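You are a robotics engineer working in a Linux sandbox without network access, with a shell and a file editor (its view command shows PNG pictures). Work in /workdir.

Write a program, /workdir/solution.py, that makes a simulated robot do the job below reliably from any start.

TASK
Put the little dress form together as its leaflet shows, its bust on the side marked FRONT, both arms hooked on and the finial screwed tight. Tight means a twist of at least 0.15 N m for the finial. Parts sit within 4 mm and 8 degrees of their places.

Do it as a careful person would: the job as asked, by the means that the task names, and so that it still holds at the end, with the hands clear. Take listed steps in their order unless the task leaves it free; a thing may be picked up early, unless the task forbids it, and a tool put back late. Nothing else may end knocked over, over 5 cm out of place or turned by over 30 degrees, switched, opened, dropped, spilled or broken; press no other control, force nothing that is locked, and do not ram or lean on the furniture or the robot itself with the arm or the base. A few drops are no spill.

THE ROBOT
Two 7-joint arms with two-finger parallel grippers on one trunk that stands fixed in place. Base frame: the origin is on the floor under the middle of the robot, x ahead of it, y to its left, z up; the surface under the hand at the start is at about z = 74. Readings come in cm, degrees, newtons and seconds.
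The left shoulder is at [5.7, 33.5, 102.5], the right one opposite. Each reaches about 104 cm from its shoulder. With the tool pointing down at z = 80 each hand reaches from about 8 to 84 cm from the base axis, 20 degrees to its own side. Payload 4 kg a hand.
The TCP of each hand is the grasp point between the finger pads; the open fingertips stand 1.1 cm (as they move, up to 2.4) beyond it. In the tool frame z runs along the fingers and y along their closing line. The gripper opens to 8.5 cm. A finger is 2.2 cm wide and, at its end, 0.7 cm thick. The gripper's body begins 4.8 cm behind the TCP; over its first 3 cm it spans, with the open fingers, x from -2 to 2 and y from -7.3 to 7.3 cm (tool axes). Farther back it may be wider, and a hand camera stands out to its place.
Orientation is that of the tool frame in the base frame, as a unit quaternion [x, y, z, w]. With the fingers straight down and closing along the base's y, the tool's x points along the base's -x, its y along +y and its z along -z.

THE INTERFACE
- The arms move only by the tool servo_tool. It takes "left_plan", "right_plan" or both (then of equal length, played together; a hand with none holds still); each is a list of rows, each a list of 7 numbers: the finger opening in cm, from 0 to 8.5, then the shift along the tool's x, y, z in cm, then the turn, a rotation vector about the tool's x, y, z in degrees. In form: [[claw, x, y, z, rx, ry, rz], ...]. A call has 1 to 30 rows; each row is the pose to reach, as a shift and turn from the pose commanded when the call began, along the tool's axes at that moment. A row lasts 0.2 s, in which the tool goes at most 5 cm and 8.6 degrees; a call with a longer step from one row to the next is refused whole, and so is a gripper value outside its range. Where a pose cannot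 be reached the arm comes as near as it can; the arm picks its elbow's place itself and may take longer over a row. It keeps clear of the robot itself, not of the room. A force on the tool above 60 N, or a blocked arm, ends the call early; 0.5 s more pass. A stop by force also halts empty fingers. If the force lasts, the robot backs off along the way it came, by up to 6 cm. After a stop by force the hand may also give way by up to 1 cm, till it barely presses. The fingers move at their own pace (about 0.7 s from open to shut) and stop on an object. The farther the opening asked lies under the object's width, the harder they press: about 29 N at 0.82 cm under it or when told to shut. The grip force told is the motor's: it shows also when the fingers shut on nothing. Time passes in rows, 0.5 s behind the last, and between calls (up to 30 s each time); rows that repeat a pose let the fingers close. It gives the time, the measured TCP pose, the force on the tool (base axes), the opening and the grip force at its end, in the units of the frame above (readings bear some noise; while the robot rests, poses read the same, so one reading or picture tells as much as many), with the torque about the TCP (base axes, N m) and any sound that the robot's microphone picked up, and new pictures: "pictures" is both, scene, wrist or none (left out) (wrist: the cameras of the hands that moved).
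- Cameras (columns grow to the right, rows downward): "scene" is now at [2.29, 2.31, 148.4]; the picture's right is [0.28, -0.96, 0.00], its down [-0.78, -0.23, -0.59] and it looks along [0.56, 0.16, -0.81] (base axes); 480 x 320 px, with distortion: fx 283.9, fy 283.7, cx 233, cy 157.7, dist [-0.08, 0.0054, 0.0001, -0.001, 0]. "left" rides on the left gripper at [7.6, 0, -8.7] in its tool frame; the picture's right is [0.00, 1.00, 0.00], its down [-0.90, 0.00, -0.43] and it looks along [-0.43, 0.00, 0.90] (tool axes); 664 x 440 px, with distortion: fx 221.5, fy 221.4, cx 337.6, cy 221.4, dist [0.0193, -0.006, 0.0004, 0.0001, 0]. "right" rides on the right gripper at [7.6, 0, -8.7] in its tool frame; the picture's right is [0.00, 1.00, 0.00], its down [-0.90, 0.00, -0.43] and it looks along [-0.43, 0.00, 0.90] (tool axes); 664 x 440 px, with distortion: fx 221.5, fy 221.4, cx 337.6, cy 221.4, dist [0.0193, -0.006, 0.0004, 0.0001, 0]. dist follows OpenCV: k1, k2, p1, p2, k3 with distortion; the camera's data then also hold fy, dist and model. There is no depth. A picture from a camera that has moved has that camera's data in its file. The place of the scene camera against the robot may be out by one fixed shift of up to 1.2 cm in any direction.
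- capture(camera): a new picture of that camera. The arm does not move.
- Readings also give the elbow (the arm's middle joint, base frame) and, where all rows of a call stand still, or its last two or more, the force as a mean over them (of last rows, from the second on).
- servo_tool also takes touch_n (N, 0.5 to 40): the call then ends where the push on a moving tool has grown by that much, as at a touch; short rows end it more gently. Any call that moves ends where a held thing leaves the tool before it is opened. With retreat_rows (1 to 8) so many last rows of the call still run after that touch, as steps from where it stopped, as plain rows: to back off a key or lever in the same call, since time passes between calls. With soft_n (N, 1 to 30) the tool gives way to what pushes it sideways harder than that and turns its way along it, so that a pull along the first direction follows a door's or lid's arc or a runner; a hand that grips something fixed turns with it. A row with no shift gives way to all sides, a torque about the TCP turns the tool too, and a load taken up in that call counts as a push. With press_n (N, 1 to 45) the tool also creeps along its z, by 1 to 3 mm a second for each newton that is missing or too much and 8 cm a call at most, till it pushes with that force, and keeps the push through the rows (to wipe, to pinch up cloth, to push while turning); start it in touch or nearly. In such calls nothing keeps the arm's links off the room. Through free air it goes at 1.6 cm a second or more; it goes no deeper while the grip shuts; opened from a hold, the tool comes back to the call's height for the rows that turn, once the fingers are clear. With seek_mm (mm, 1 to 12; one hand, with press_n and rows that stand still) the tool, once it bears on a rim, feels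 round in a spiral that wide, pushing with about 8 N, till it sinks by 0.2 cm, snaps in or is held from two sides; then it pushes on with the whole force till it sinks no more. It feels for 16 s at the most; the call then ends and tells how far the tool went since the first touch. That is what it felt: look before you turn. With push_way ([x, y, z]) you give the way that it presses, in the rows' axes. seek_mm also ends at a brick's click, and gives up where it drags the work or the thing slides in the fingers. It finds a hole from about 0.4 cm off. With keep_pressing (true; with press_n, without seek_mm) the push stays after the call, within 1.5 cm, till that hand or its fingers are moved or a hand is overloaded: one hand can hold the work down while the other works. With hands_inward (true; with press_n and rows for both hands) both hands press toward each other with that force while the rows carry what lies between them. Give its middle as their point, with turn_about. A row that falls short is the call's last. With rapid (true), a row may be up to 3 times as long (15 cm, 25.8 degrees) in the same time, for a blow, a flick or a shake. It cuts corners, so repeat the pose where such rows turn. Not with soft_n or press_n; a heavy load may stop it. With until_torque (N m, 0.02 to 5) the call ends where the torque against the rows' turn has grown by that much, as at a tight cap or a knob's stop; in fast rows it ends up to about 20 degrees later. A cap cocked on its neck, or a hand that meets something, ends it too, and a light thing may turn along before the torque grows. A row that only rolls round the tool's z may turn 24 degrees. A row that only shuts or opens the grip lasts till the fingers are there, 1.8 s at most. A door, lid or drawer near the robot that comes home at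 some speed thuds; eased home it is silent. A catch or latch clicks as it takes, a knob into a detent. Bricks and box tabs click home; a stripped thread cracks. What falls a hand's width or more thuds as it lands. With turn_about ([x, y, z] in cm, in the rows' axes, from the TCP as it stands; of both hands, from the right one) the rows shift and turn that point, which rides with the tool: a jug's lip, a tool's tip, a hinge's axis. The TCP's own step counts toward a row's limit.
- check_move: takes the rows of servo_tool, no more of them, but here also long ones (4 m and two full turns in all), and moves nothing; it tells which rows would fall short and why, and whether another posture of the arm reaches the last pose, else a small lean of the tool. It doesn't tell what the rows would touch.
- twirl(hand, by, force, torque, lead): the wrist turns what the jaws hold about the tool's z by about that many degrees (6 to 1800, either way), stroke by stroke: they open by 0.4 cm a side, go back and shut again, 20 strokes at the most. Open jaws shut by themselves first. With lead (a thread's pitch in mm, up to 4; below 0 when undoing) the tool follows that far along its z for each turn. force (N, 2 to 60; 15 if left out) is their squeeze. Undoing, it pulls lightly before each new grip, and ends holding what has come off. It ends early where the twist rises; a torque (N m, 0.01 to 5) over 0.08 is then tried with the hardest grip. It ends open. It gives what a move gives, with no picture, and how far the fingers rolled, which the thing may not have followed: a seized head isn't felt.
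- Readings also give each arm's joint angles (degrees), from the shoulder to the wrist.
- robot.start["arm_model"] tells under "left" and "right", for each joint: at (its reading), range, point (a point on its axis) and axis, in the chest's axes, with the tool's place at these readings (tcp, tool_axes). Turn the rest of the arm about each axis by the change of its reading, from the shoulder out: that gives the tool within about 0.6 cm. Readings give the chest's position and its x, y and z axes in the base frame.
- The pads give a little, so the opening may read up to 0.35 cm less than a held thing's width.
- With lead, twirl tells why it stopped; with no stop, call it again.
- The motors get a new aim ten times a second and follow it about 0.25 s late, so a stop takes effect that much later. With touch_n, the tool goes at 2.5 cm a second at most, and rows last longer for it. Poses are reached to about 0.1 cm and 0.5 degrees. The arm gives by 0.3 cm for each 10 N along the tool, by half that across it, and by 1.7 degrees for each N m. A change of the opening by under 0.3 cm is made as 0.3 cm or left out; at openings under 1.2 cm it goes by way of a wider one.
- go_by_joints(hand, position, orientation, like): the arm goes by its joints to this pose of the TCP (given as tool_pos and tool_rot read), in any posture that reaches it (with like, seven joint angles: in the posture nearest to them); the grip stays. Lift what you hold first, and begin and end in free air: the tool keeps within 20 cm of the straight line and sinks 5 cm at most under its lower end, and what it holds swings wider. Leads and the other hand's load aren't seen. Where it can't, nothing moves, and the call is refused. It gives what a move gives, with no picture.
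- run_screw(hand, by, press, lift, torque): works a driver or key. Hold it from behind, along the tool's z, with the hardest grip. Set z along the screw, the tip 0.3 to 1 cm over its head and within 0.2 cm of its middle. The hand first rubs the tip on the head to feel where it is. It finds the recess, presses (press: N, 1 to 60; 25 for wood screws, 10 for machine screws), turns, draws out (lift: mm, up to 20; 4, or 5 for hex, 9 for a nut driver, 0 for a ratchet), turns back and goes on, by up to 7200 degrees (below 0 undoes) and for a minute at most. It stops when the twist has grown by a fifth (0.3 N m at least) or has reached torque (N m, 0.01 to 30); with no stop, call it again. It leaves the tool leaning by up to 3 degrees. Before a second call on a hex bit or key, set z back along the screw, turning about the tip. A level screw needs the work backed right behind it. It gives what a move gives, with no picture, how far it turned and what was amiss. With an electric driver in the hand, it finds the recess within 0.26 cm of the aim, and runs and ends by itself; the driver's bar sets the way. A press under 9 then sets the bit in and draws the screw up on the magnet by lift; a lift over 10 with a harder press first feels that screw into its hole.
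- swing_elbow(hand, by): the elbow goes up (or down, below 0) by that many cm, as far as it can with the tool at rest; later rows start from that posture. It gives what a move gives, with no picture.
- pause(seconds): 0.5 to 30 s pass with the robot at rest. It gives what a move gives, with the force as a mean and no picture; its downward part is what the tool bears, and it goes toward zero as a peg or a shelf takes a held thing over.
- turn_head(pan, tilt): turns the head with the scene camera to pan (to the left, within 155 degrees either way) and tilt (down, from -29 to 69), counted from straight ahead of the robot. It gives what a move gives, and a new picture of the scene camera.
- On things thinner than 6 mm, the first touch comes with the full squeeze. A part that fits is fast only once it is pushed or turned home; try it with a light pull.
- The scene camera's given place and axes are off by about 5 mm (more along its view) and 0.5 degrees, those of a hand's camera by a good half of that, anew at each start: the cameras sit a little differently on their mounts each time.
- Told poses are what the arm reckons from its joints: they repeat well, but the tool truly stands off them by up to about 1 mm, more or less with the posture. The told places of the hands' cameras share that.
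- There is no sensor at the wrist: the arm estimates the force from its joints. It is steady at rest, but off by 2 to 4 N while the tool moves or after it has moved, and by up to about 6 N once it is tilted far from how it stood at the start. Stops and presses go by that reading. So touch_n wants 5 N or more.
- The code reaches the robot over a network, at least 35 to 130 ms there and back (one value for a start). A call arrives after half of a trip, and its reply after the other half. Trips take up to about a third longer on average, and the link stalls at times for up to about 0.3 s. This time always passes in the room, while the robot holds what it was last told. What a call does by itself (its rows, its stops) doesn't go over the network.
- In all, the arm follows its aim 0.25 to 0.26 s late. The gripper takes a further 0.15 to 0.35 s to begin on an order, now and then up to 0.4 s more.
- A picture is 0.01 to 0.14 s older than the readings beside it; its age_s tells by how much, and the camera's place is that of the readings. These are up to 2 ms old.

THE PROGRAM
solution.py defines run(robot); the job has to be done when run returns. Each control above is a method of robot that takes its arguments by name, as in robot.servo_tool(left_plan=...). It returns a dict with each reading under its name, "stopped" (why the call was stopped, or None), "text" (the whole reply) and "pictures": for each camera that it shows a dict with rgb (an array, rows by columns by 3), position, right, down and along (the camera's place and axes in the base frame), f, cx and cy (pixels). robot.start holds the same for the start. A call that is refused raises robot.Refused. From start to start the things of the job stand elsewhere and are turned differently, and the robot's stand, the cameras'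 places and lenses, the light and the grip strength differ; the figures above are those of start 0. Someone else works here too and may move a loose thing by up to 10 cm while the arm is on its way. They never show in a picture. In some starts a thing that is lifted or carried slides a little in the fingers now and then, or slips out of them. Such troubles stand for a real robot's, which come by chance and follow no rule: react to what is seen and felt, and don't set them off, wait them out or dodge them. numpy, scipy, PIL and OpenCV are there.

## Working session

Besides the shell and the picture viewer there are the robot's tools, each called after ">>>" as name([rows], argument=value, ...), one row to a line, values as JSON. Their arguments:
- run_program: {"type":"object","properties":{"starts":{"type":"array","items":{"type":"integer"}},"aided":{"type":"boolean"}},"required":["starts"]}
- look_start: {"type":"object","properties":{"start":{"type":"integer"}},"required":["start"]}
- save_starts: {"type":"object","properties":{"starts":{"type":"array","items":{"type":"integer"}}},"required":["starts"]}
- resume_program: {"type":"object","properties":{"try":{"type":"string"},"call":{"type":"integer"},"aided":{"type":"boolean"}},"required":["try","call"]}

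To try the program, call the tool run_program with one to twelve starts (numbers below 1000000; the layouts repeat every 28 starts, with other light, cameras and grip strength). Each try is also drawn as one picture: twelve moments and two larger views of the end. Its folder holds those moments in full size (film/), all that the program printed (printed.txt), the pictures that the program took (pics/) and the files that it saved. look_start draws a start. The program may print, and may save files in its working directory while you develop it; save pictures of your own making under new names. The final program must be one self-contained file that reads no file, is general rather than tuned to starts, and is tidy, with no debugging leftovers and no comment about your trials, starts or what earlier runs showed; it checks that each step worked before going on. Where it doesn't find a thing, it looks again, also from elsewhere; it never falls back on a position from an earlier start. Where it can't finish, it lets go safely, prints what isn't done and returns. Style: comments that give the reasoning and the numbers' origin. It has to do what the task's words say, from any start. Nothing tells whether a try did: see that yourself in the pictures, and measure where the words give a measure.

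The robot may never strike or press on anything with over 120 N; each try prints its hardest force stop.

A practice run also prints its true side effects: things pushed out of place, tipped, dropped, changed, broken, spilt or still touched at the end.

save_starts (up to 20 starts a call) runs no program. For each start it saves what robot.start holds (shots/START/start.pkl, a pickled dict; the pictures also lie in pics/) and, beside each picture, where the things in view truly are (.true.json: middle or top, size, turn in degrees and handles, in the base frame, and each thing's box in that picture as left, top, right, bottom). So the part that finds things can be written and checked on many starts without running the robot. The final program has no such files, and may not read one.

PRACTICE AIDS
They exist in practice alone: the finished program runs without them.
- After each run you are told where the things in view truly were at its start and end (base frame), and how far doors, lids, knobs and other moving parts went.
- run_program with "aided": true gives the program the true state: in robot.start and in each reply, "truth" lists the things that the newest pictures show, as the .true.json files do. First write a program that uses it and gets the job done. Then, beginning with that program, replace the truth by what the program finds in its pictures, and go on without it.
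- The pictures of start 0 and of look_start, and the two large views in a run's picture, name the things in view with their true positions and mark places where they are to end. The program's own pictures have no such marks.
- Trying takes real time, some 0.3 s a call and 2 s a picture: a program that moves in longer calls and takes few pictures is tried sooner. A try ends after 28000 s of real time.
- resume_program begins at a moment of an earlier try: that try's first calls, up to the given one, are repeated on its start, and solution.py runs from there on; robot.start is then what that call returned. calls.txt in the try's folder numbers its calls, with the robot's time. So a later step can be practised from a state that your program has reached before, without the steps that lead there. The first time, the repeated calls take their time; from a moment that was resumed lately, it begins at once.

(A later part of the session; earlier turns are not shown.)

```bash
cd /workdir && cat src/00_head.py src/10_solid.py src/12_hand.py src/14_kit.py
```

```text
import functools
import itertools
from collections import namedtuple

import cv2
import numpy as np
from scipy import ndimage
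from scipy.spatial import ConvexHull, cKDTree
from scipy.spatial.transform import Rotation

HANDS = ("left", "right")
OTHER = {"left": "right", "right": "left"}
SIDE = {"left": 1.0, "right": -1.0}
UP = np.array([0.0, 0.0, 1.0])


class Trouble(Exception):
    """A step did not work out; the text says what was seen or felt."""


# ---------------------------------------------------------------- poses
# A pose is a 4 x 4 matrix. Lengths are in cm and angles in degrees throughout.

def unit(v):
    return np.asarray(v, float) / np.linalg.norm(v)


def shift(x=0.0, y=0.0, z=0.0):
    pose = np.eye(4)
    pose[:3, 3] = x, y, z
    return pose


def turn(x=0.0, y=0.0, z=0.0):
    """The pose that turns by this rotation vector."""
    pose = np.eye(4)
    pose[:3, :3] = Rotation.from_rotvec([x, y, z], degrees=True).as_matrix()
    return pose


def inv(pose):
    out = np.eye(4)
    out[:3, :3] = pose[:3, :3].T
    out[:3, 3] = -pose[:3, :3].T @ pose[:3, 3]
    return out


def put(pose, points):
    """Points of a pose's own frame, given in its parent's frame."""
    return np.asarray(points, float) @ pose[:3, :3].T + pose[:3, 3]


def placed(pose, point):
    """The same axes at another place."""
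    out = pose.copy()
    out[:3, 3] = point
    return out


def six(pose):
    """Shift and rotation vector of a pose."""
    return np.r_[pose[:3, 3], Rotation.from_matrix(pose[:3, :3]).as_rotvec(degrees=True)]


def from_six(v):
    return shift(*v[:3]) @ turn(*v[3:])


def gap(a, b):
    """Distance and angle between two poses."""
    d = six(inv(a) @ b)
    return np.linalg.norm(d[:3]), np.linalg.norm(d[3:])


def angle(u, v):
    return np.degrees(np.arccos(np.clip(unit(u) @ unit(v), -1, 1)))


def heading(v):
    return np.degrees(np.arctan2(v[1], v[0]))


def lean(head, tilt, flip=False):
    """Tool axes: fingers `tilt` off straight down, pointing towards `head`, closing level.

    The hand's camera is on the underside, or with `flip` on the upper side.
    """
    return turn(z=head) @ turn(y=180.0 - tilt) @ turn(z=180.0 * flip)


# ---------------------------------------------------------------- shapes

FABRIC, WOOD, BRASS, STEEL, DARK, RUBBER, CLOTH = range(7)


class Solid:
    """A thing made of convex pieces, each given as (material, corner points)."""

    def __init__(self, pieces):
        self.pieces = [(material, np.asarray(points, float)) for material, points in pieces]
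        self.materials, self.corners = zip(*self.pieces)
        self.planes = [np.unique(ConvexHull(c).equations.round(5), axis=0) for c in self.corners]
        self.centres = np.array([(c.max(0) + c.min(0)) / 2 for c in self.corners])
        self.radii = np.array([np.linalg.norm(c - m, axis=1).max()
                               for c, m in zip(self.corners, self.centres)])
        self.points = np.vstack(self.corners)
        self.middle = (self.points.max(0) + self.points.min(0)) / 2
        self.radius = np.linalg.norm(self.points - self.middle, axis=1).max()

    def distance(self, points, far=5.0, material=None):
        """A lower bound of each point's distance from it (below 0: inside), `far` at the most."""
        out = np.full(len(points), far)
        rows = np.flatnonzero(((points - self.middle) ** 2).sum(1) < (self.radius + far) ** 2)
        points = points[rows]
        for k, planes in enumerate(self.planes):
            near = ((points - self.centres[k]) ** 2).sum(1) < (self.radii[k] + far) ** 2
            if near.any() and material in (None, self.materials[k]):
                d = (points[near] @ planes[:, :3].T + planes[:, 3]).max(1)
                out[rows[near]] = np.minimum(out[rows[near]], d)
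        return out

    def hit(self, origin, rays):
        """How far along each unit ray it is first met (inf: never), and in which material."""
        depth = np.full(len(rays), np.inf)
        material = np.full(len(rays), -1)
        to = self.centres - origin
        near = (to ** 2).sum(1) - (rays @ to.T) ** 2 < self.radii ** 2
        for k in np.flatnonzero(near.any(0)):
            rows = np.flatnonzero(near[:, k])
            normals, offsets = self.planes[k][:, :3], self.planes[k][:, 3]
            slope = rays[rows] @ normals.T
            t = -(normals @ origin + offsets) / np.where(np.abs(slope) < 1e-9, 1e-9, slope)
            enter = np.where(slope <= -1e-9, t, -np.inf).max(1)
            leave = np.where(slope > -1e-9, t, np.inf).min(1)
            first = (enter < leave) & (enter > 0) & (enter < depth[rows])
            depth[rows[first]] = enter[first]
            material[rows[first]] = self.materials[k]
        return depth, material

    def skin(self):
        """Points all over its surface: 0.4 cm apart on a part, 0.8 cm on anything larger."""
        pitch, points = 0.4 if self.radius < 12.5 else 0.8, []
        for corners in self.corners:
            for a, b, c in corners[ConvexHull(corners).simplices]:
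                n = int(max(map(np.linalg.norm, (a - b, b - c, c - a))) / pitch) + 1
                i, j = np.triu_indices(n + 1)
                points.append(a + np.outer(i / n, b - a) + np.outer(1 - j / n, c - a))
        points = np.vstack(points)
        return points[np.unique(np.round(points / pitch), axis=0, return_index=True)[1]]


def box(x, y, z):
    """Corners of a box, from the two ends along each axis."""
    return np.array(list(itertools.product(x, y, z)), float)


def ring(z, rx, ry=None, power=2.0, count=32):
    """A level circle or superellipse."""
    t = np.arange(count) * 2 * np.pi / count
    x, y = (np.sign(w) * np.abs(w) ** (2 / power) for w in (np.cos(t), np.sin(t)))
    return np.c_[rx * x, (rx if ry is None else ry) * y, np.full(count, z)]


def square(z, half):
    return box((-half, half), (-half, half), (z,))


def stack(material, rings, breaks=()):
    """Pieces through a row of rings, cut at `breaks`, where the outline bends inwards."""
    cuts = [0, *breaks, len(rings) - 1]
    return [(material, np.vstack(rings[a:b + 1])) for a, b in zip(cuts, cuts[1:])]


def turned(material, profile, breaks=(), count=32):
    """A body of revolution, from its (height, radius) pairs."""
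    return stack(material, [ring(z, r, count=count) for z, r in profile], breaks)


def hole(outline):
    """The dark mouth of a hole, as a film on the face that it is in."""
    return [(DARK, np.vstack([outline - 0.004 * UP, outline + 0.004 * UP]))]


# ---------------------------------------------------------------- the hand

PAD = 1.1       # half a finger's width
OPEN = 8.5


def fingertip(opening):
    """How far the tips stand beyond the TCP: they swing on 5.7 cm links, from 1.1 (open) to 2.4."""
    return 2.42 - 5.5 * (1 - np.sqrt(1 - ((opening / 2 - 0.48) / 5.715) ** 2))


def pads(opening):
    tip, half = fingertip(opening), opening / 2
    return [(RUBBER, np.vstack([box((-PAD, PAD), (s * half, s * (half + 0.7)), (tip - 3.75, tip - 0.3)),
                                box((-0.95, 0.95), (s * half, s * (half + 0.5)), (tip,))])) for s in (-1, 1)]


@functools.lru_cache(maxsize=None)
def hand_shape(opening, with_pads=True, with_camera=True):
    """The hand in its tool frame, as measured in side views taken by the other hand."""
    tip, half = fingertip(opening), opening / 2
    pieces = [box((-2, 2), (-2, 2), (-4.8,)), box((-2, 2), (-4.1, 4.1), (-8, -10))]
    pieces = [np.vstack(pieces), box((-5.2, -3), (-1.8, 1.8), (-11.8, -8.2)),
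              np.vstack([ring(-9.9, 3.8, count=12), ring(-22, 3.9, count=12)])]
    if with_camera:
        pieces += [np.vstack([box((6.3, 9.5), (-1.5, 1.5), (-9.2, -10.6)), box((7, 8.6), (-1.5, 1.5), (-8.2, -11.4)),
                              box((3.5,), (-0.6, 0.6), (-12.3,))]), box((3.5, 7.6), (-4.7, 4.7), (-16.5, -12.8))]
    for s in (-1, 1):
        backing = box((-0.95, 0.95), (s * (half + 0.6), s * (half + 1.25)), (tip - 3.75, tip - 0.6))
        joint = box((-1.75, 1.75), (s * (half + 0.15), s * (half + 1.5)), (tip - 5.0, tip - 3.8))
        corner = box((-1.5, 1.5), (s * (half + 3.0),), (tip - 5.5, tip - 4.3))
        knuckle = box((-1.95, 1.95), (s * 0.7, s * 2.0), (-7.9,))
        elbow = box((-1.5, 1.5), (s * 3.5, s * 6.7), (-6.3 - 0.2 * opening, -7.0 - 0.25 * opening))
        pieces += [backing, np.vstack([joint, corner]), np.vstack([joint * (1.1, 1, 1), knuckle]),
                   np.vstack([corner, corner - (0, s * 1.2, 0), elbow])]
    return Solid([(RUBBER, p) for p in pieces] + (pads(opening) if with_pads else []))


def hand_at(opening, **kinds):
    return hand_shape(round(float(np.clip(opening, 0, OPEN + 0.1)), 1), **kinds)


# ---------------------------------------------------------------- the kit
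# Sizes come from fitting these shapes to close-up pictures of the parts. Each part's frame stands
# as in the finished form: z up, x towards FRONT, the origin in the middle of its underside.

FOOT_TOP = 2.6
TENON, COLLAR, SHAFT, POLE_TOP = 1.85, 6.23, 21.4, 23.2     # heights on the pole
HIP_TOP, WAIST_TOP, BUST_TOP, CAP_TOP = 4.6, 2.6, 8.0, 1.0
SOCKET_Y, SOCKET_TOP = 3.88, 5.65                            # on the bust
PEG, LIMB_Y = 1.38, 1.51    # an arm's origin is the root of its peg; the limb hangs at +y


def section(rows, breaks=(), power=2.5):
    """A padded section from its (height, half depth, half width) rows, with the pole's hole."""
    rings = [ring(z, rx, ry, power if ry > 2 else 2.0) for z, rx, ry in rows]
    return stack(FABRIC, rings, breaks) + hole(square(rows[-1][0], 0.58))


def bust_pieces():
    pieces = section([(0, 2.22, 3.13), (1.35, 2.5, 3.4), (2.65, 2.57, 3.48), (4.15, 2.31, 3.4), (5.45, 1.79, 3.25),
                      (6.25, 1.49, 2.79), (6.95, 1.35, 1.58), (7.25, 1.3, 1.38), (BUST_TOP, 1.3, 1.33)], [6])
    for s in (-1, 1):
        aside = np.array([0, s * SOCKET_Y, 0])
        pieces += [(BRASS, box((-0.54, 0.54), (-0.54, 0.54), (4.05, SOCKET_TOP)) + aside)]
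        pieces += hole(square(SOCKET_TOP, 0.4) + aside)
        breast = [ring(0, 1.45 * r, r, count=12)[:, ::-1] + (x, s * 1.35, 2.7)
                  for x, r in ((1.8, 1.45), (2.75, 0.75), (3.08, 0.25))]
        pieces += stack(FABRIC, breast)
    return pieces


def arm_pieces():
    limb = [(-9.42, 0.3), (-9.17, 0.58), (-7, 0.66), (-5, 0.76), (-3.8, 0.77), (-1.5, 0.89), (0.15, 0.9), (0.87, 0.3)]
    shoulder = np.vstack([box((-0.78, 0.78), (-0.49, LIMB_Y), (0, 0.74)), box((-0.4, 0.4), (0.4, 0.8), (0.92,))])
    return (stack(FABRIC, [ring(z, r, count=20) + (0, LIMB_Y, 0) for z, r in limb], [4]) + [(FABRIC, shoulder)]
            + stack(BRASS, [square(-PEG, 0.18), square(0.18 - PEG, 0.31), square(0, 0.31)]))


SHAPES = {
    "foot": Solid(turned(WOOD, [(0, 5.66), (0.2, 5.72), (0.96, 5.78), (1.33, 5.4)], count=48)
                  + turned(WOOD, [(1.33, 2.3), (1.6, 1.9), (FOOT_TOP, 1.85)], [1]) + hole(square(FOOT_TOP, 0.64))
                  + [(BRASS, box((3.08, 4.7), (-2, 2), (1.33, 1.36)))]),       # the FRONT plate
    "pole": Solid(stack(STEEL, [square(0, 0.35), square(0.15, 0.49), square(TENON, 0.49)])
                  + turned(WOOD, [(TENON, 1.2), (2.25, 1.2), (2.63, 0.79), (3.67, 1.11), (5.01, 0.79),
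                                  (5.62, 1.74), (COLLAR, 1.74)], [2, 4], 24)
                  + stack(STEEL, [square(COLLAR, 0.49), square(SHAFT - 0.2, 0.49), square(SHAFT, 0.3)])
                  + turned(STEEL, [(SHAFT, 0.24), (POLE_TOP - 0.2, 0.24), (POLE_TOP, 0.1)], count=12)),
    "hip": Solid(section([(0, 2.55, 3.89), (1, 2.64, 4.06), (2, 2.63, 4.08), (3.3, 2.49, 3.76),
                          (HIP_TOP, 2.18, 3.17)])),
    "waist": Solid(section([(0, 2.18, 3.13), (1.3, 2.01, 2.87), (WAIST_TOP, 2.18, 3.13)], [1], 2.42)),
    "bust": Solid(bust_pieces()),
    "arm": Solid(arm_pieces()),
    "cap": Solid(turned(WOOD, [(0, 1.41), (CAP_TOP, 1.41)]) + hole(ring(CAP_TOP, 0.35, count=16))),
    "finial": Solid(turned(BRASS, [(0, 0.88), (0.3, 0.88), (0.6, 0.68), (1.22, 1.23), (1.93, 1.23), (2.3, 1.08),
                                   (2.9, 0.27)], [2])),
}

# The turn about its own z after which a part looks the same (0: any turn).
SYMMETRY = {"foot": 360, "pole": 90, "hip": 180, "waist": 180, "bust": 360, "arm": 360, "cap": 0, "finial": 0}

# The ways in which a part rests on the table, each as the direction in its frame that points down.
STANDING = (0, 0, -1)
RESTS = {"pole": [(1, 0, 0.085)], "arm": [(1, -0.115, -0.034), (-1, -0.115, -0.034)]}


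def resting(kind, down):
    """The pose of a part that rests that way up on the plane z = 0, its middle over the origin."""
    pose = np.eye(4)
    pose[:3, :3] = Rotation.align_vectors([-UP], [unit(down)])[0].as_matrix()
    x, y, _ = put(pose, SHAPES[kind].middle)
    return shift(-x, -y, -put(pose, SHAPES[kind].points)[:, 2].min()) @ pose


# A grasp: the tool's pose in the part's frame, the part's width there, how much it is disliked,
# and whether the part can be put in its place with it.
Grasp = namedtuple("Grasp", "tool width cost final")


def grasps(frame, width, behind, heads, styles):
    """Grasps from the +z side of `frame`, whose z axis runs through the places that are gripped.

    The pads' lowest corners come to its plane z = 0, `behind` short of that axis. Each style is
    (tilt, flip, cost, final). Grasps with which the hand would run into the part are left to the
    collision check.
    """
    return [Grasp(frame @ turn(z=head) @ shift(x=-(behind if tilt else PAD)) @ lean(0, tilt, flip)
                  @ shift(x=PAD if flip else -PAD, z=-fingertip(width)), width, cost, final)
            for head in heads for tilt, flip, cost, final in styles]


def carrying(tilts):
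    """Styles that only serve to move a part: the more upright the hand, the better."""
    return [(tilt, flip, tilt / 30, False) for tilt in tilts for flip in ((False, True) if tilt else (False,))]


ALL_ROUND = range(0, 360, 15)
# The pole must pass the box on the hand's back, which takes a tilt of 40 degrees or more, with
# the camera on the other side.
SLIDING = [(44, False, 0, True), (52, False, 1, True)]
GRASPS = {
    "pole": sum((grasps(turn(z=roll) @ shift(0.95, 0, z) @ turn(y=-90), 1.0, 0.3, [180],
                        [(45, True, 0.0 + extra, True), (35, True, 0.4 + extra, True), (22, True, 1.2 + extra, True)])
                 + grasps(turn(z=roll) @ shift(0.95, 0, z) @ turn(y=-90), 1.0, 0.6, [0, 180], carrying((0, 20, 40)))
                 for roll in (0, 90, 180, 270) for z, extra in ((11.5, 0), (13.5, 0.6), (9.5, 0.6))), []),
    "hip": grasps(shift(z=0.35), 5.3, 0.2, [90, -90], SLIDING) + grasps(shift(z=0.7), 5.3, 0.5, [90, -90], carrying((0, 20, 35))),
    "waist": grasps(shift(z=0.3), 4.4, -0.2, [90, -90], SLIDING) + grasps(shift(z=0.3), 4.4, 0.2, [90, -90], carrying((0, 20, 35))),
    "bust": grasps(shift(z=7.05), 2.65, 0.5, range(0, 360, 15),
                   [(0, False, 0.3, True), (15, False, 0, True), (15, True, 0.3, True), (28, False, 0.3, True),
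                    (28, True, 0.6, True), (40, False, 1.2, True)]),
    "arm": sum((grasps(turn(y=-90 * s) @ shift(s * z, LIMB_Y, -0.55), 1.55, 0.5, [0, 180], carrying((0, 20, 40)))
                for s in (1, -1) for z in (-5.0,)), [])
           + grasps(shift(0, LIMB_Y, -1.9), 1.8, 0.4, [-90], [(50, True, 0, True), (35, True, 0.2, True), (50, False, 0.5, True)]),
    "cap": grasps(shift(z=0.15), 2.8, 0.5, ALL_ROUND,
                  [(0, False, 0.2, True), (15, False, 0, True), (15, True, 0.2, True), (28, False, 0.5, True),
                   (28, True, 0.7, True)]),
    "finial": grasps(shift(z=0.6), 2.45, 0.7, ALL_ROUND,
                     [(0, False, 0, True), (15, False, 0.3, True), (15, True, 0.5, True), (28, False, 0.8, True),
                      (28, True, 1.0, True)]),
}


class Thing:
    """A part of the kit, and what is known of it."""

    def __init__(self, name, kind):
        self.name, self.kind, self.solid = name, kind, SHAPES[kind]
        self.pose = None        # in the base frame, when last seen; None while it is lost or held
        self.fitted = False     # it is on the form

    @property
    def middle(self):
        return put(self.pose, self.solid.middle)
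```

```bash
cd /workdir && cat src/20_view.py src/22_fit.py
```

```text
# ---------------------------------------------------------------- pictures

# Colours as (least, most) of log red/green, log blue/green and log green, each taken against the
# table's colour in the same picture, which cancels exposure and colour cast. Read off close-ups.
COLOURS = np.array([
    [(0.13, 0.27), (-0.16, 0.05), (-0.8, 0.6)],     # fabric
    [(0.27, 1.2), (-0.35, 0.2), (-2.5, -0.15)],     # dark wood
    [(0.1, 0.9), (-3.0, -0.35), (-1.5, 0.6)],       # brass
    [(0.08, 0.22), (0.04, 0.25), (-1.0, 0.9)],      # steel
    [(-0.5, 1.0), (-1.0, 0.6), (-5.0, -0.8)],       # a hole
    [(-0.2, 0.3), (-0.2, 0.35), (-5.0, -0.7)],      # the black fingers
    [(-0.06, 0.035), (-0.07, 0.06), (-1.1, 0.5)],   # the table, lit or in shade
])


def resemblance(relative, material):
    """How much colours, divided by the table's, look like a material (0 to 1)."""
    log = np.log(np.maximum(relative, 0.02))
    value = np.stack([log[..., 0] - log[..., 1], log[..., 2] - log[..., 1], log[..., 1]], -1)
    limits = COLOURS[np.asarray(material, int)]
    if limits.ndim == 3:
        limits = limits[:, None]
    beyond = np.maximum(0, np.maximum(limits[..., 0] - value, value - limits[..., 1]))
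    return np.exp(-((beyond / (0.05, 0.08, 0.25)) ** 2).sum(-1))


def table_colour(rgb):
    """The colour of the table: the middle one of the greenest large part of a picture."""
    small = cv2.resize(rgb, None, fx=0.125, fy=0.125, interpolation=cv2.INTER_AREA).reshape(-1, 3)
    small = small[small[:, 1] > 0.55 * np.percentile(small[:, 1], 70)] + 1
    green = np.log(small[:, 1] / small[:, 0])
    return np.median(small[green > np.percentile(green, 96) - 0.05], axis=0)


class View:
    """One picture, with the camera's data. `mount` is the shared correction of its camera."""

    def __init__(self, picture, mount, tool=None, opening=OPEN):
        self.rgb = picture["rgb"].astype(np.float32)
        self.cloth = table_colour(self.rgb)
        told = np.column_stack([picture["right"], picture["down"], picture["along"]])
        self.told = shift(*picture["position"])
        self.told[:3, :3] = Rotation.from_matrix(told).as_matrix()
        self.focus = np.array([picture["f"], picture["fy"]])
        self.centre = np.array([picture["cx"], picture["cy"]])
        self.dist = np.asarray(picture["dist"], float)
        self.mount, self.tool, self.opening = mount, tool, opening
        self.hides = []      # (solid, pose) of what may stand in front: hands and their loads

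    @property
    def pose(self):
        return self.told @ from_six(self.mount)

    def to_pixels(self, flat):
        """Pixels of points on the plane one unit before the lens (OpenCV's lens model)."""
        k1, k2, p1, p2, k3 = self.dist
        x, y = flat[..., 0], flat[..., 1]
        r = x * x + y * y
        grow = 1 + r * (k1 + r * (k2 + r * k3))
        return np.stack([x * grow + 2 * p1 * x * y + p2 * (r + 2 * x * x),
                         y * grow + p1 * (r + 2 * y * y) + 2 * p2 * x * y], -1) * self.focus + self.centre

    def to_flat(self, pixels):
        flat = (pixels - self.centre) / self.focus
        for _ in range(6):
            flat = flat + (pixels - self.to_pixels(flat)) / self.focus
        return flat

    def project(self, points, border=2):
        """Pixels of points of the base frame, and which of them are in the picture."""
        seen = put(inv(self.pose), points)
        flat = seen[..., :2] / np.maximum(seen[..., 2:], 1e-3)
        pixels = self.to_pixels(np.clip(flat, -1.8, 1.8))
        size = np.array(self.rgb.shape[1::-1])
        return pixels, (seen[..., 2] > 1) & ((pixels >= border) & (pixels < size - 1 - border)).all(-1)

    def rays(self, flat):
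        rays = np.c_[flat, np.ones(len(flat))] @ self.pose[:3, :3].T
        return rays / np.linalg.norm(rays, axis=1)[:, None]

    def at_height(self, pixels, z):
        """Where the sight lines of these pixels reach the height z."""
        rays, eye = self.rays(self.to_flat(np.atleast_2d(pixels))), self.pose[:3, 3]
        return eye + rays * ((z - eye[2]) / np.minimum(rays[:, 2], -1e-3))[:, None]

    def cast(self, flat, things):
        """Depth, material and index of the first of `things` on each sight line."""
        rays, eye = self.rays(flat), self.pose[:3, 3]
        depth, material, index = np.full(len(rays), np.inf), np.full(len(rays), -1), np.full(len(rays), -1)
        for k, (solid, pose) in enumerate(things):
            d, m = solid.hit(put(inv(pose), eye), rays @ pose[:3, :3])
            first = d < depth
            depth[first], material[first], index[first] = d[first], m[first], k
        return depth, material, index

    def sample(self, image, pixels):
        pixels = np.asarray(pixels, np.float32)
        return np.stack([ndimage.map_coordinates(layer, [pixels[..., 1], pixels[..., 0]], order=1, mode="nearest")
                         for layer in np.moveaxis(np.atleast_3d(image), 2, 0)], -1)


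def outline(view, solid, pose, others, spacing=2.5):
    """The points of a solid's outline that the view ought to show as edges.

    Gives the points in the solid's frame, their outward directions in the picture, their
    materials, and the pieces' corners that they lie between.
    """
    in_camera = inv(view.pose) @ pose
    found = []
    for k, corners in enumerate(solid.corners):
        seen = put(in_camera, corners)
        if seen[:, 2].min() < 0.5:
            continue
        flat = seen[:, :2] / seen[:, 2:]
        a = cv2.convexHull(flat.astype(np.float32) * 200, returnPoints=False)[:, 0]
        b = np.roll(a, -1)
        side = flat[b] - flat[a]
        length = np.linalg.norm(side, axis=1) + 1e-12
        run = np.r_[0, np.cumsum(length)]
        count = int(np.clip(run[-1] * view.focus[0] / spacing, 8, 400))
        at = (np.arange(count) + 0.5) * run[-1] / count
        e = np.searchsorted(run, at) - 1
        t = (at - run[e]) / length[e]
        t = t * seen[a[e], 2] / (t * seen[a[e], 2] + (1 - t) * seen[b[e], 2])    # undo the perspective
        found.append(np.c_[corners[a[e]] + t[:, None] * (corners[b[e]] - corners[a[e]]),
                           side[e, 1] / length[e], -side[e, 0] / length[e],
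                           np.full(count, solid.materials[k]), np.full(count, k), a[e], b[e], t])
    found = np.vstack(found) if found else np.zeros((0, 10))
    found = found[view.project(put(pose, found[:, :3]), border=6)[1]]
    seen, normal, material = put(in_camera, found[:, :3]), found[:, 3:5], found[:, 5]
    flat, distance = seen[:, :2] / seen[:, 2:], np.linalg.norm(seen, axis=1)
    things = [(solid, pose), *others, *view.hides]
    # An edge shows if its own material lies inside it, and something else, farther off, outside.
    keep = np.ones(len(found), bool)
    for step in (-2.0, -0.7, 0.7, 2.5):
        rows = np.flatnonzero(keep)
        depth, met, index = view.cast(flat[rows] + normal[rows] * step / view.focus[0], things)
        if step < 0:
            keep[rows] = (index == 0) & (met == material[rows])
        else:
            slack = 0.25 + 3 * step * distance[rows] / view.focus[0]
            keep[rows] = (met != material[rows]) & (depth > distance[rows] - slack)
    return found[keep]


# Brightness edges also come from shadows, so the two colour differences count three times as much.
OPPONENT = np.array([[0.35, 0.45, 0.2], [3.0, -3.0, 0.0], [-0.75, -0.75, 1.5]]).T


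def find_edges(view, pixels, normal, material, reach):
    """How far out along its normal each outline point's edge is seen (px), and how clearly (0 to 1)."""
    steps = np.arange(-reach - 3, reach + 3.01, 0.5)
    along = np.c_[-normal[:, 1], normal[:, 0]]
    line = pixels[:, None] + steps[:, None] * normal[:, None]
    colour = sum(view.sample(view.rgb, line + s * along[:, None]) for s in (-1.0, 0.0, 1.0)) / 3
    fitting = resemblance(colour / view.cloth, material)
    value = colour @ OPPONENT
    n = len(steps) - 12
    inner, outer = (sum(value[:, k:k + n] for k in ks) / 3 for ks in ((3, 4, 5), (7, 8, 9)))
    strength = np.linalg.norm(outer - inner, axis=2)
    inside, outside = (sum(fitting[:, k:k + n] for k in ks) / 3 for ks in ((1, 2, 3), (9, 10, 11)))
    score = np.sqrt(strength) * (0.1 + inside) * (1.3 - outside) * np.exp(-0.5 * (steps[6:-6] / reach) ** 2)
    peak = np.ones_like(score, bool)
    peak[:, 1:] &= strength[:, 1:] >= strength[:, :-1]
    peak[:, :-1] &= strength[:, :-1] >= strength[:, 1:]
    peak[:, [0, -1]] = False
    best, rows = (score * peak).argmax(1).clip(1, n - 2), np.arange(len(score))
    low, top, high = (strength[rows, best + k] for k in (-1, 0, 1))
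    offset = steps[6 + best] + 0.25 * (high - low) / np.maximum(2 * top - low - high, 1e-3)
    clear = peak[rows, best] * np.clip((top / view.cloth[1] - 0.05) / 0.12, 0, 1)
    return offset.clip(-reach, reach), clear * np.clip(0.2 + 1.6 * inside[rows, best], 0, 1)


# ---------------------------------------------------------------- fitting shapes to pictures

class Fit:
    """A solid whose pose is sought near `pose`.

    It may shift along and turn about the axes of the frame `about`, by `slack` (six standard
    deviations). `support` is then the share of its outline that was found where it belongs,
    `seen` the length of that outline in sample points.
    """

    def __init__(self, solid, pose, about, slack):
        self.solid, self.start, self.about, self.slack = solid, pose, about, np.asarray(slack, float)
        self.change = np.zeros(6)
        self.support, self.seen = 0.0, 0

    @property
    def pose(self):
        return self.about @ from_six(self.change) @ inv(self.about) @ self.start


EDGE_NOISE = 2.0    # px; far above the true scatter, since neighbouring points err together
MOUNT_SLACK = np.array([0.3, 0.3, 0.5, 0.35, 0.35, 0.35])   # how far off a hand's camera may be told


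def edge_rows(view, solid, pose, others, reach):
    """Outline points in the base frame, their misses and weights, and the miss per cm of shift."""
    found = outline(view, solid, pose, others)
    points, normal = put(pose, found[:, :3]), found[:, 3:5]
    if not len(points):
        return points, np.zeros(0), np.zeros(0), points
    miss, weight = find_edges(view, view.project(points)[0], normal, found[:, 5], reach)
    seen = put(inv(view.pose), points)
    slope = np.c_[normal, -(normal * seen[:, :2]).sum(1) / seen[:, 2]] * view.focus[0] / seen[:, 2:]
    return points, miss, weight, slope @ view.pose[:3, :3].T


def motion_columns(frame, points, slope):
    """The change of the misses with a shift along and a turn about the axes of `frame`."""
    slope = slope @ frame[:3, :3]
    return np.c_[slope, np.radians(np.cross(put(inv(frame), points), slope))]


def adjust(fits, views, reaches, others=(), mounts=()):
    """Moves the fits, and these cameras' mounts, till the outlines lie on the pictures' edges.

    One round for each of `reaches`, the distance in px within which edges are sought. For a
    mount the open finger pads count too: they tie the camera to the hand.
    """
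    count = len(fits) + len(mounts)
    slack = np.concatenate([fit.slack for fit in fits] + [MOUNT_SLACK] * len(mounts))
    for reach in reaches:
        blocks, misses, weights, owners = [], [], [], []
        for view in views:
            own = [len(fits) + k for k, mount in enumerate(mounts) if mount is view.mount]
            for k in range(-1 if own else 0, len(fits)):
                if k < 0:
                    hides, view.hides = view.hides, [(hand_at(view.opening, with_pads=False, with_camera=False), view.tool)]
                    points, miss, weight, slope = edge_rows(view, Solid(pads(view.opening)), view.tool, (), reach)
                    view.hides = hides
                else:
                    rest = [(f.solid, f.pose) for f in fits if f is not fits[k]]
                    points, miss, weight, slope = edge_rows(view, fits[k].solid, fits[k].pose, [*rest, *others], reach)
                block = np.zeros((len(miss), count, 6))
                if k >= 0:
                    block[:, k] = motion_columns(fits[k].about @ shift(*fits[k].change[:3]), points, slope)
                if own:
                    block[:, own[0]] = -motion_columns(view.pose, points, slope)
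                blocks.append(block.reshape(len(miss), 6 * count))
                misses.append(miss), weights.append(weight), owners.append(np.full(len(miss), k))
        slopes, miss, weight, owner = map(np.concatenate, (blocks, misses, weights, owners))
        now = np.concatenate([fit.change for fit in fits] + list(mounts))
        step = np.zeros(6 * count)
        for width in np.geomspace(reach, max(0.6, 0.22 * reach), 6):      # ever harder on stray edges
            w = weight / (1 + ((miss - slopes @ step) / width) ** 2) ** 2 / EDGE_NOISE ** 2
            step = np.linalg.solve(slopes.T @ (slopes * w[:, None]) + np.diag(slack ** -2),
                                   slopes.T @ (w * miss) - now / slack ** 2)
        good = (np.abs(miss - slopes @ step) < 1.0) & (weight > 0.25)
        for k, fit in enumerate(fits):
            fit.change += step[6 * k:6 * k + 6]
            fit.seen = int((owner == k).sum())
            fit.support = good[owner == k].sum() / (fit.seen + 3)
        for k, mount in enumerate(mounts, len(fits)):
            mount += step[6 * k:6 * k + 6]


def on_table(kind, pose, loose=1.0):
    """A fit for a part on the table. Long parts may lie rolled, or with an end on something."""
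    solid = SHAPES[kind]
    middle = put(pose, solid.middle)
    spin = 12 * loose if SYMMETRY[kind] else 0.01
    if pose[2, 2] > 0.95:
        return Fit(solid, pose, shift(*middle), [loose, loose, 0.05, 0.05, 0.05, spin])
    about = shift(*middle) @ turn(z=heading(pose[:3, 2]))
    return Fit(solid, pose, about, [loose, loose, 0.2, 0.5 if kind == "pole" else 3, 1.5, 12 * loose])
```

```bash
cd /workdir && cat src/24_survey.py src/30_chain.py
```

```text
# ---------------------------------------------------------------- finding things on the table

CELL = 0.4
GRID_X, GRID_Y = np.arange(26, 100, CELL), np.arange(-76, 72, CELL)
PART_LEVELS = (0.6, 1.5, 2.2, 3.8, 5.5, 7.4)        # heights over the table at which shapes are compared
LEVELS = (0.0, *PART_LEVELS, 10, 13, 16, 20)


class Hull:
    """What the views show of the space over the table, level by level.

    A place is empty if any view sees the table's colour through it. `full` is 1 elsewhere,
    `looks[material]` tells how much a place looks like that material in the views that see it.
    """

    def __init__(self, views, table):
        self.table = table
        x, y = np.meshgrid(GRID_X, GRID_Y, indexing="ij")
        self.places = np.stack([np.stack([x, y, np.full_like(x, table + h)], -1) for h in LEVELS])
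        shape = self.places.shape[:3]
        self.full, self.count, looks = np.ones(shape), np.zeros(shape), np.zeros((4, *shape))
        for view in views:
            relative = cv2.GaussianBlur(view.rgb, (0, 0), 0.8) / view.cloth
            layers = np.dstack([resemblance(relative, m) for m in (FABRIC, WOOD, BRASS, STEEL, CLOTH)])
            layers[..., 4] = cv2.erode(cv2.GaussianBlur(layers[..., 4], (0, 0), 0.7), np.ones((2, 2)))
            pixels, inside = view.project(self.places)
            column, row = np.round(pixels[inside]).astype(int).T
            inside[inside] = free = ~covered(view, view.hides, 4)[row, column]
            values = layers[row[free], column[free]]
            self.full[inside] = np.minimum(self.full[inside], 1 - values[:, 4])
            looks[:, inside] += values[:, :4].T
            self.count[inside] += 1
        self.looks = looks / np.maximum(self.count, 1)

    def near(self, solid, pose, margin):
        """The cells over which a solid lies, or comes within `margin` of."""
        mask = np.ones(self.full.shape[1:], bool)
        i, j = np.round((put(pose, solid.skin)[:, :2] - (GRID_X[0], GRID_Y[0])) / CELL).astype(int).T
        mask[i.clip(0, len(GRID_X) - 1), j.clip(0, len(GRID_Y) - 1)] = False
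        return ndimage.distance_transform_edt(mask) * CELL <= margin

    def matches(self, kind, allowed, taken):
        """The likeliest poses of a part, best first, with its middle over `allowed` cells.

        A pose scores for cells inside the shape that are full and of the right material, and
        loses for full cells just around it. Cells that are `taken` by other parts do neither.
        """
        solid, found = SHAPES[kind], []
        rows, columns = (np.flatnonzero(allowed.any(axis)) for axis in (1, 0))
        if not len(rows):
            return []
        half = int(solid.radius / CELL) + 5
        window = np.s_[max(0, rows[0] - half):rows[-1] + half, max(0, columns[0] - half):columns[-1] + half]
        span = np.arange(-half, half + 1) * CELL
        full = (self.full * (self.count > 0) * ~taken)[(slice(None), *window)].astype(np.float32)
        for down in RESTS.get(kind, [STANDING]):
            rest, pairs, inner, outer = resting(kind, down), [], 0, 0
            for level, h in enumerate(PART_LEVELS, 1):
                points = put(inv(rest), np.array(list(itertools.product(span, span, [h]))))
                distance = solid.distance(points).reshape(len(span), -1)
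                if distance.min() > 0:
                    continue
                for material in set(solid.materials) - {DARK}:
                    inside = solid.distance(points, material=material).reshape(distance.shape) <= 0.05
                    if inside.any():
                        pairs.append((full[level] * (0.3 + 0.7 * self.looks[material, level][window]), inside, True))
                        inner += inside.sum()
                around = (ndimage.distance_transform_edt(distance > 0.05) * CELL - 1.0) ** 2 < 0.25
                pairs.append((full[level], around, False))
                outer += around.sum()
            period = 360 if down != STANDING else SYMMETRY[kind] or 1
            for yaw in np.arange(0, period, 4 if kind == "pole" else 12):
                spin = cv2.getRotationMatrix2D((half, half), float(yaw), 1.0)
                score = sum(cv2.filter2D(image.astype(np.float32), -1,
                                         cv2.warpAffine(mask.astype(np.float32), spin, mask.shape), borderType=0)
                            / (inner if inside else -1.6 * outer) for image, mask, inside in pairs)
                score = np.where(allowed[window], score, -1)
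                for _ in range(2):
                    i, j = np.unravel_index(score.argmax(), score.shape)
                    place = self.places[0][window][i, j]
                    found.append((float(score[i, j]), shift(*place) @ turn(z=yaw) @ rest))
                    score[max(0, i - 6):i + 7, max(0, j - 6):j + 7] = -1
        best = []
        for score, pose in sorted(found, key=lambda f: -f[0]):
            if score > 0.15 and len(best) < 6 and all(
                    np.linalg.norm(put(pose, solid.middle) - put(p, solid.middle)) > 2 or gap(pose, p)[1] > 40
                    for _, p in best):
                best.append((score, pose))
        return best


def covered(view, things, margin):
    """The pixels that these solids cover, or come within `margin` px of."""
    mask = np.zeros(view.rgb.shape[:2], np.uint8)
    for solid, pose in things:
        for corners in solid.corners:
            seen = put(inv(view.pose) @ pose, corners)
            if (seen[:, 2] > 0.3).sum() > 2:
                flat = seen[:, :2] / np.maximum(seen[:, 2:], 0.3)
                pixels = flat * view.focus + view.centre        # the lens bends by less than the margin
                cv2.fillConvexPoly(mask, cv2.convexHull(np.round(pixels).astype(np.int32)), 1)
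    return cv2.dilate(mask, np.ones((2 * margin + 1,) * 2, np.uint8)) > 0


def best_views(views, point, count):
    """The views that show a place largest and clear of the hands."""
    def remoteness(view):
        pixel, inside = view.project(point[None], border=12)
        if not inside[0] or view.cast(view.to_flat(pixel), view.hides)[0][0] < np.inf:
            return np.inf
        sight = point - view.pose[:3, 3]
        return np.linalg.norm(sight) / (0.5 + max(0, -unit(sight)[2]))
    return [view for view in sorted(views, key=remoteness)[:count] if remoteness(view) < np.inf]


def search(kind, hull, views, allowed, others):
    """The best fit of a part among the hull's matches, or None if none is borne out by its edges."""
    taken = np.zeros_like(allowed)
    for solid, pose in others:
        taken |= hull.near(solid, pose, 0.3)
    best, best_score = None, 0
    matches = hull.matches(kind, allowed & ~taken, taken)
    for score, pose in matches:
        fit = on_table(kind, pose)
        seeing = best_views(views, put(pose, fit.solid.middle), 3)
        if seeing and score > 0.6 * matches[0][0]:
            adjust([fit], seeing, (6, 4, 3, 2), others)
            if fit.support > 0.45 and fit.support + 0.5 * score > best_score:
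                best, best_score = fit, fit.support + 0.5 * score
    return best


class Room:
    """The table's height and bounds, and whatever stands on it that is not of the kit."""

    LEAFLET_SLOPE = np.radians(60)      # the leaflets lean back at 52 degrees to the table; this is safe

    def __init__(self, hull):
        self.table = hull.table
        blocked = hull.full[0] > 0.5
        middle_x, middle_y = (GRID_X > 35) & (GRID_X < 72), np.abs(GRID_Y + 10) < 45
        rows = ndimage.minimum_filter1d(blocked[:, middle_y].mean(1), 9, origin=-4)
        columns = blocked[middle_x].mean(0)
        self.back = min(GRID_X[(rows > 0.45) & (GRID_X > 70)], default=GRID_X[-1])
        self.left = min(GRID_Y[(columns > 0.9) & (GRID_Y > 30)], default=GRID_Y[-1])
        self.cells = ((GRID_X > 30) & (GRID_X < self.back - 0.8))[:, None] & (GRID_Y < self.left - 1.5)
        self.clutter = np.zeros((0, 3))

    def note_clutter(self, hull, parts):
        """Keeps what is full in the hull and is no known part, as points to stay clear of."""
        strange = self.cells.copy()
        for solid, pose in parts:
            strange &= ~hull.near(solid, pose, 1.7)
        full = np.logical_and.accumulate(hull.full[1:] > 0.6, axis=0) & strange
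        full &= ndimage.binary_opening(full[0], np.ones((3, 3)))
        rim = full & ~ndimage.binary_erosion(full, np.ones((3, 5, 5)), border_value=0)
        rim[:, ::2] = rim[:, :, ::2] = False
        points = hull.places[1:][rim]
        self.clutter = np.vstack([points, points + 0.7 * UP])

    def distance(self, points):
        """Of each point: the distance from the table, and from the wall and the leaflets."""
        x, y, z = np.moveaxis(points, -1, 0)
        behind = (self.back - x) * np.sin(self.LEAFLET_SLOPE) + (z - self.table) * np.cos(self.LEAFLET_SLOPE)
        return z - self.table, np.minimum(behind, self.left - y)


# ---------------------------------------------------------------- the arms' joints

class Chain:
    """The kinematics of one arm, from robot.start["arm_model"]."""

    def __init__(self, start, hand):
        model, axes, chest = start["arm_model"][hand], np.array(start["chest axes"]), start["chest position"]
        self.side, self.zero = SIDE[hand], np.array(model["at"])
        self.low, self.high = np.array(model["range"]).T
        self.points = np.array(model["point"]) @ axes + chest
        self.axes = np.array([unit(a) for a in np.array(model["axis"]) @ axes])
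        self.tool = shift(*(np.array(model["tcp"]) @ axes + chest))
        self.tool[:3, :3] = Rotation.from_matrix((np.array(model["tool_axes"]) @ axes).T).as_matrix()
        self.cross = np.array([np.cross(np.eye(3), a) for a in self.axes])
        self.wrist = put(inv(self.tool), self.points[5])

    def forward(self, joints):
        """For rows of joint angles: the tool's poses, and the joints' points and axes."""
        angles = np.radians(np.atleast_2d(joints) - self.zero)[..., None, None]
        turns = np.eye(3) + np.sin(angles) * self.cross + (1 - np.cos(angles)) * (self.cross @ self.cross)
        pose, points, axes = np.tile(np.eye(4), (len(turns), 1, 1)), [], []
        for k in range(7):
            points.append(pose[:, :3, :3] @ self.points[k] + pose[:, :3, 3])
            axes.append(pose[:, :3, :3] @ self.axes[k])
            pose[:, :3, :3] = pose[:, :3, :3] @ turns[:, k]
            pose[:, :3, 3] = points[k] - pose[:, :3, :3] @ self.points[k]
        return pose @ self.tool, np.stack(points, 1), np.stack(axes, 1)

    def solve(self, goal, seeds, rounds):
        """Joint angles that reach a pose with the least motion from each seed, as the arm does."""
        joints = np.array(seeds, float, ndmin=2)
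        for _ in range(rounds):
            poses, points, axes = self.forward(joints)
            turning = Rotation.from_matrix(goal[:3, :3] @ poses[:, :3, :3].transpose(0, 2, 1)).as_rotvec()
            error = np.c_[goal[:3, 3] - poses[:, :3, 3], 30 * turning]      # a radian weighs as 30 cm
            if np.abs(error).max() < 0.01:
                break
            slopes = np.concatenate([np.cross(axes, poses[:, None, :3, 3] - points), 30 * axes], 2)
            step = np.degrees(slopes @ np.linalg.solve(slopes.transpose(0, 2, 1) @ slopes + 2 * np.eye(6),
                                                       error[..., None]))[..., 0]
            joints += step * np.minimum(1, 35 / (np.abs(step).max(1, keepdims=True) + 1e-9))
            joints[:, 1::2] = joints[:, 1::2].clip(self.low[1::2], self.high[1::2])
        return joints, np.linalg.norm(error, axis=1) < 0.08

    def strain(self, goal):
        """A quick guess of how awkward a pose is, from the wrist's place; inf if out of reach.

        Upper arm and forearm span 73.5 cm. A hand that points back at its own shoulder is awkward.
        """
        line = put(goal, self.wrist) - self.points[1]
        span = np.linalg.norm(line)
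        if not 30 < span < 72.6:
            return np.inf
        return ((max(0, span - 66) / 5) ** 2 + (max(0, 42 - span) / 8) ** 2
                + (max(0, angle(line, goal[:3, 2]) - 100) / 20) ** 2)

    def postures(self, goal):
        """Postures that reach a pose with the elbow up and the wrist bent the usual way, best first."""
        line = put(goal, self.wrist) - self.points[1]
        seeds = np.array([[-self.side * heading(line) + 0.7 * swing, 40, swing, 75, roll, 65, 0]
                          for swing in (-50, -20, 15) for roll in (-70, 0, 70)])
        tools = self.forward(seeds)[0]
        seeds[:, 6] = [np.degrees(np.arctan2(t[:3, 1] @ goal[:3, 0] - t[:3, 0] @ goal[:3, 1],
                                             t[:3, 0] @ goal[:3, 0] + t[:3, 1] @ goal[:3, 1])) for t in tools]
        seeds[:, 6] *= np.sign(self.axes[6] @ self.tool[:3, 2])
        joints, reached = self.solve(goal, seeds, 25)
        joints[:, ::2] = (joints[:, ::2] + 180) % 360 - 180
        joints = joints[reached & (joints[:, 5] > 12) & (np.abs(joints[:, 4]) < 150) & self.within(joints)]
        room = np.minimum(joints - self.low, self.high - joints)
        cost = (((np.maximum(0, 35 - room) / 15) ** 2).sum(1) + ((joints[:, 2] + 20) / 45) ** 2
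                + (joints[:, 4] / 120) ** 2 + (np.maximum(0, 35 - joints[:, 5]) / 15) ** 2)
        return joints[np.argsort(cost)]

    def within(self, joints):
        return (np.minimum(joints - self.low, self.high - joints) > (4, 4, 4, 7, 4, 2, 5)).all(-1)

    def follow(self, joints, poses):
        """The postures along a row of poses, or None if a joint runs out on the way."""
        path = []
        for pose in poses:
            (joints,), (reached,) = self.solve(pose, joints, 8)
            if not (reached and self.within(joints)):
                return None
            path.append(joints)


def between(start, goal, step=4.0, twist=8.0):
    """Poses along the straight way to a goal, at most `step` cm and `twist` degrees apart."""
    change = six(inv(start) @ goal)
    count = max(1, int(np.ceil(max(np.linalg.norm(change[:3]) / step, np.linalg.norm(change[3:]) / twist))))
    return [start @ from_six(change * k / count) for k in range(1, count + 1)]
```

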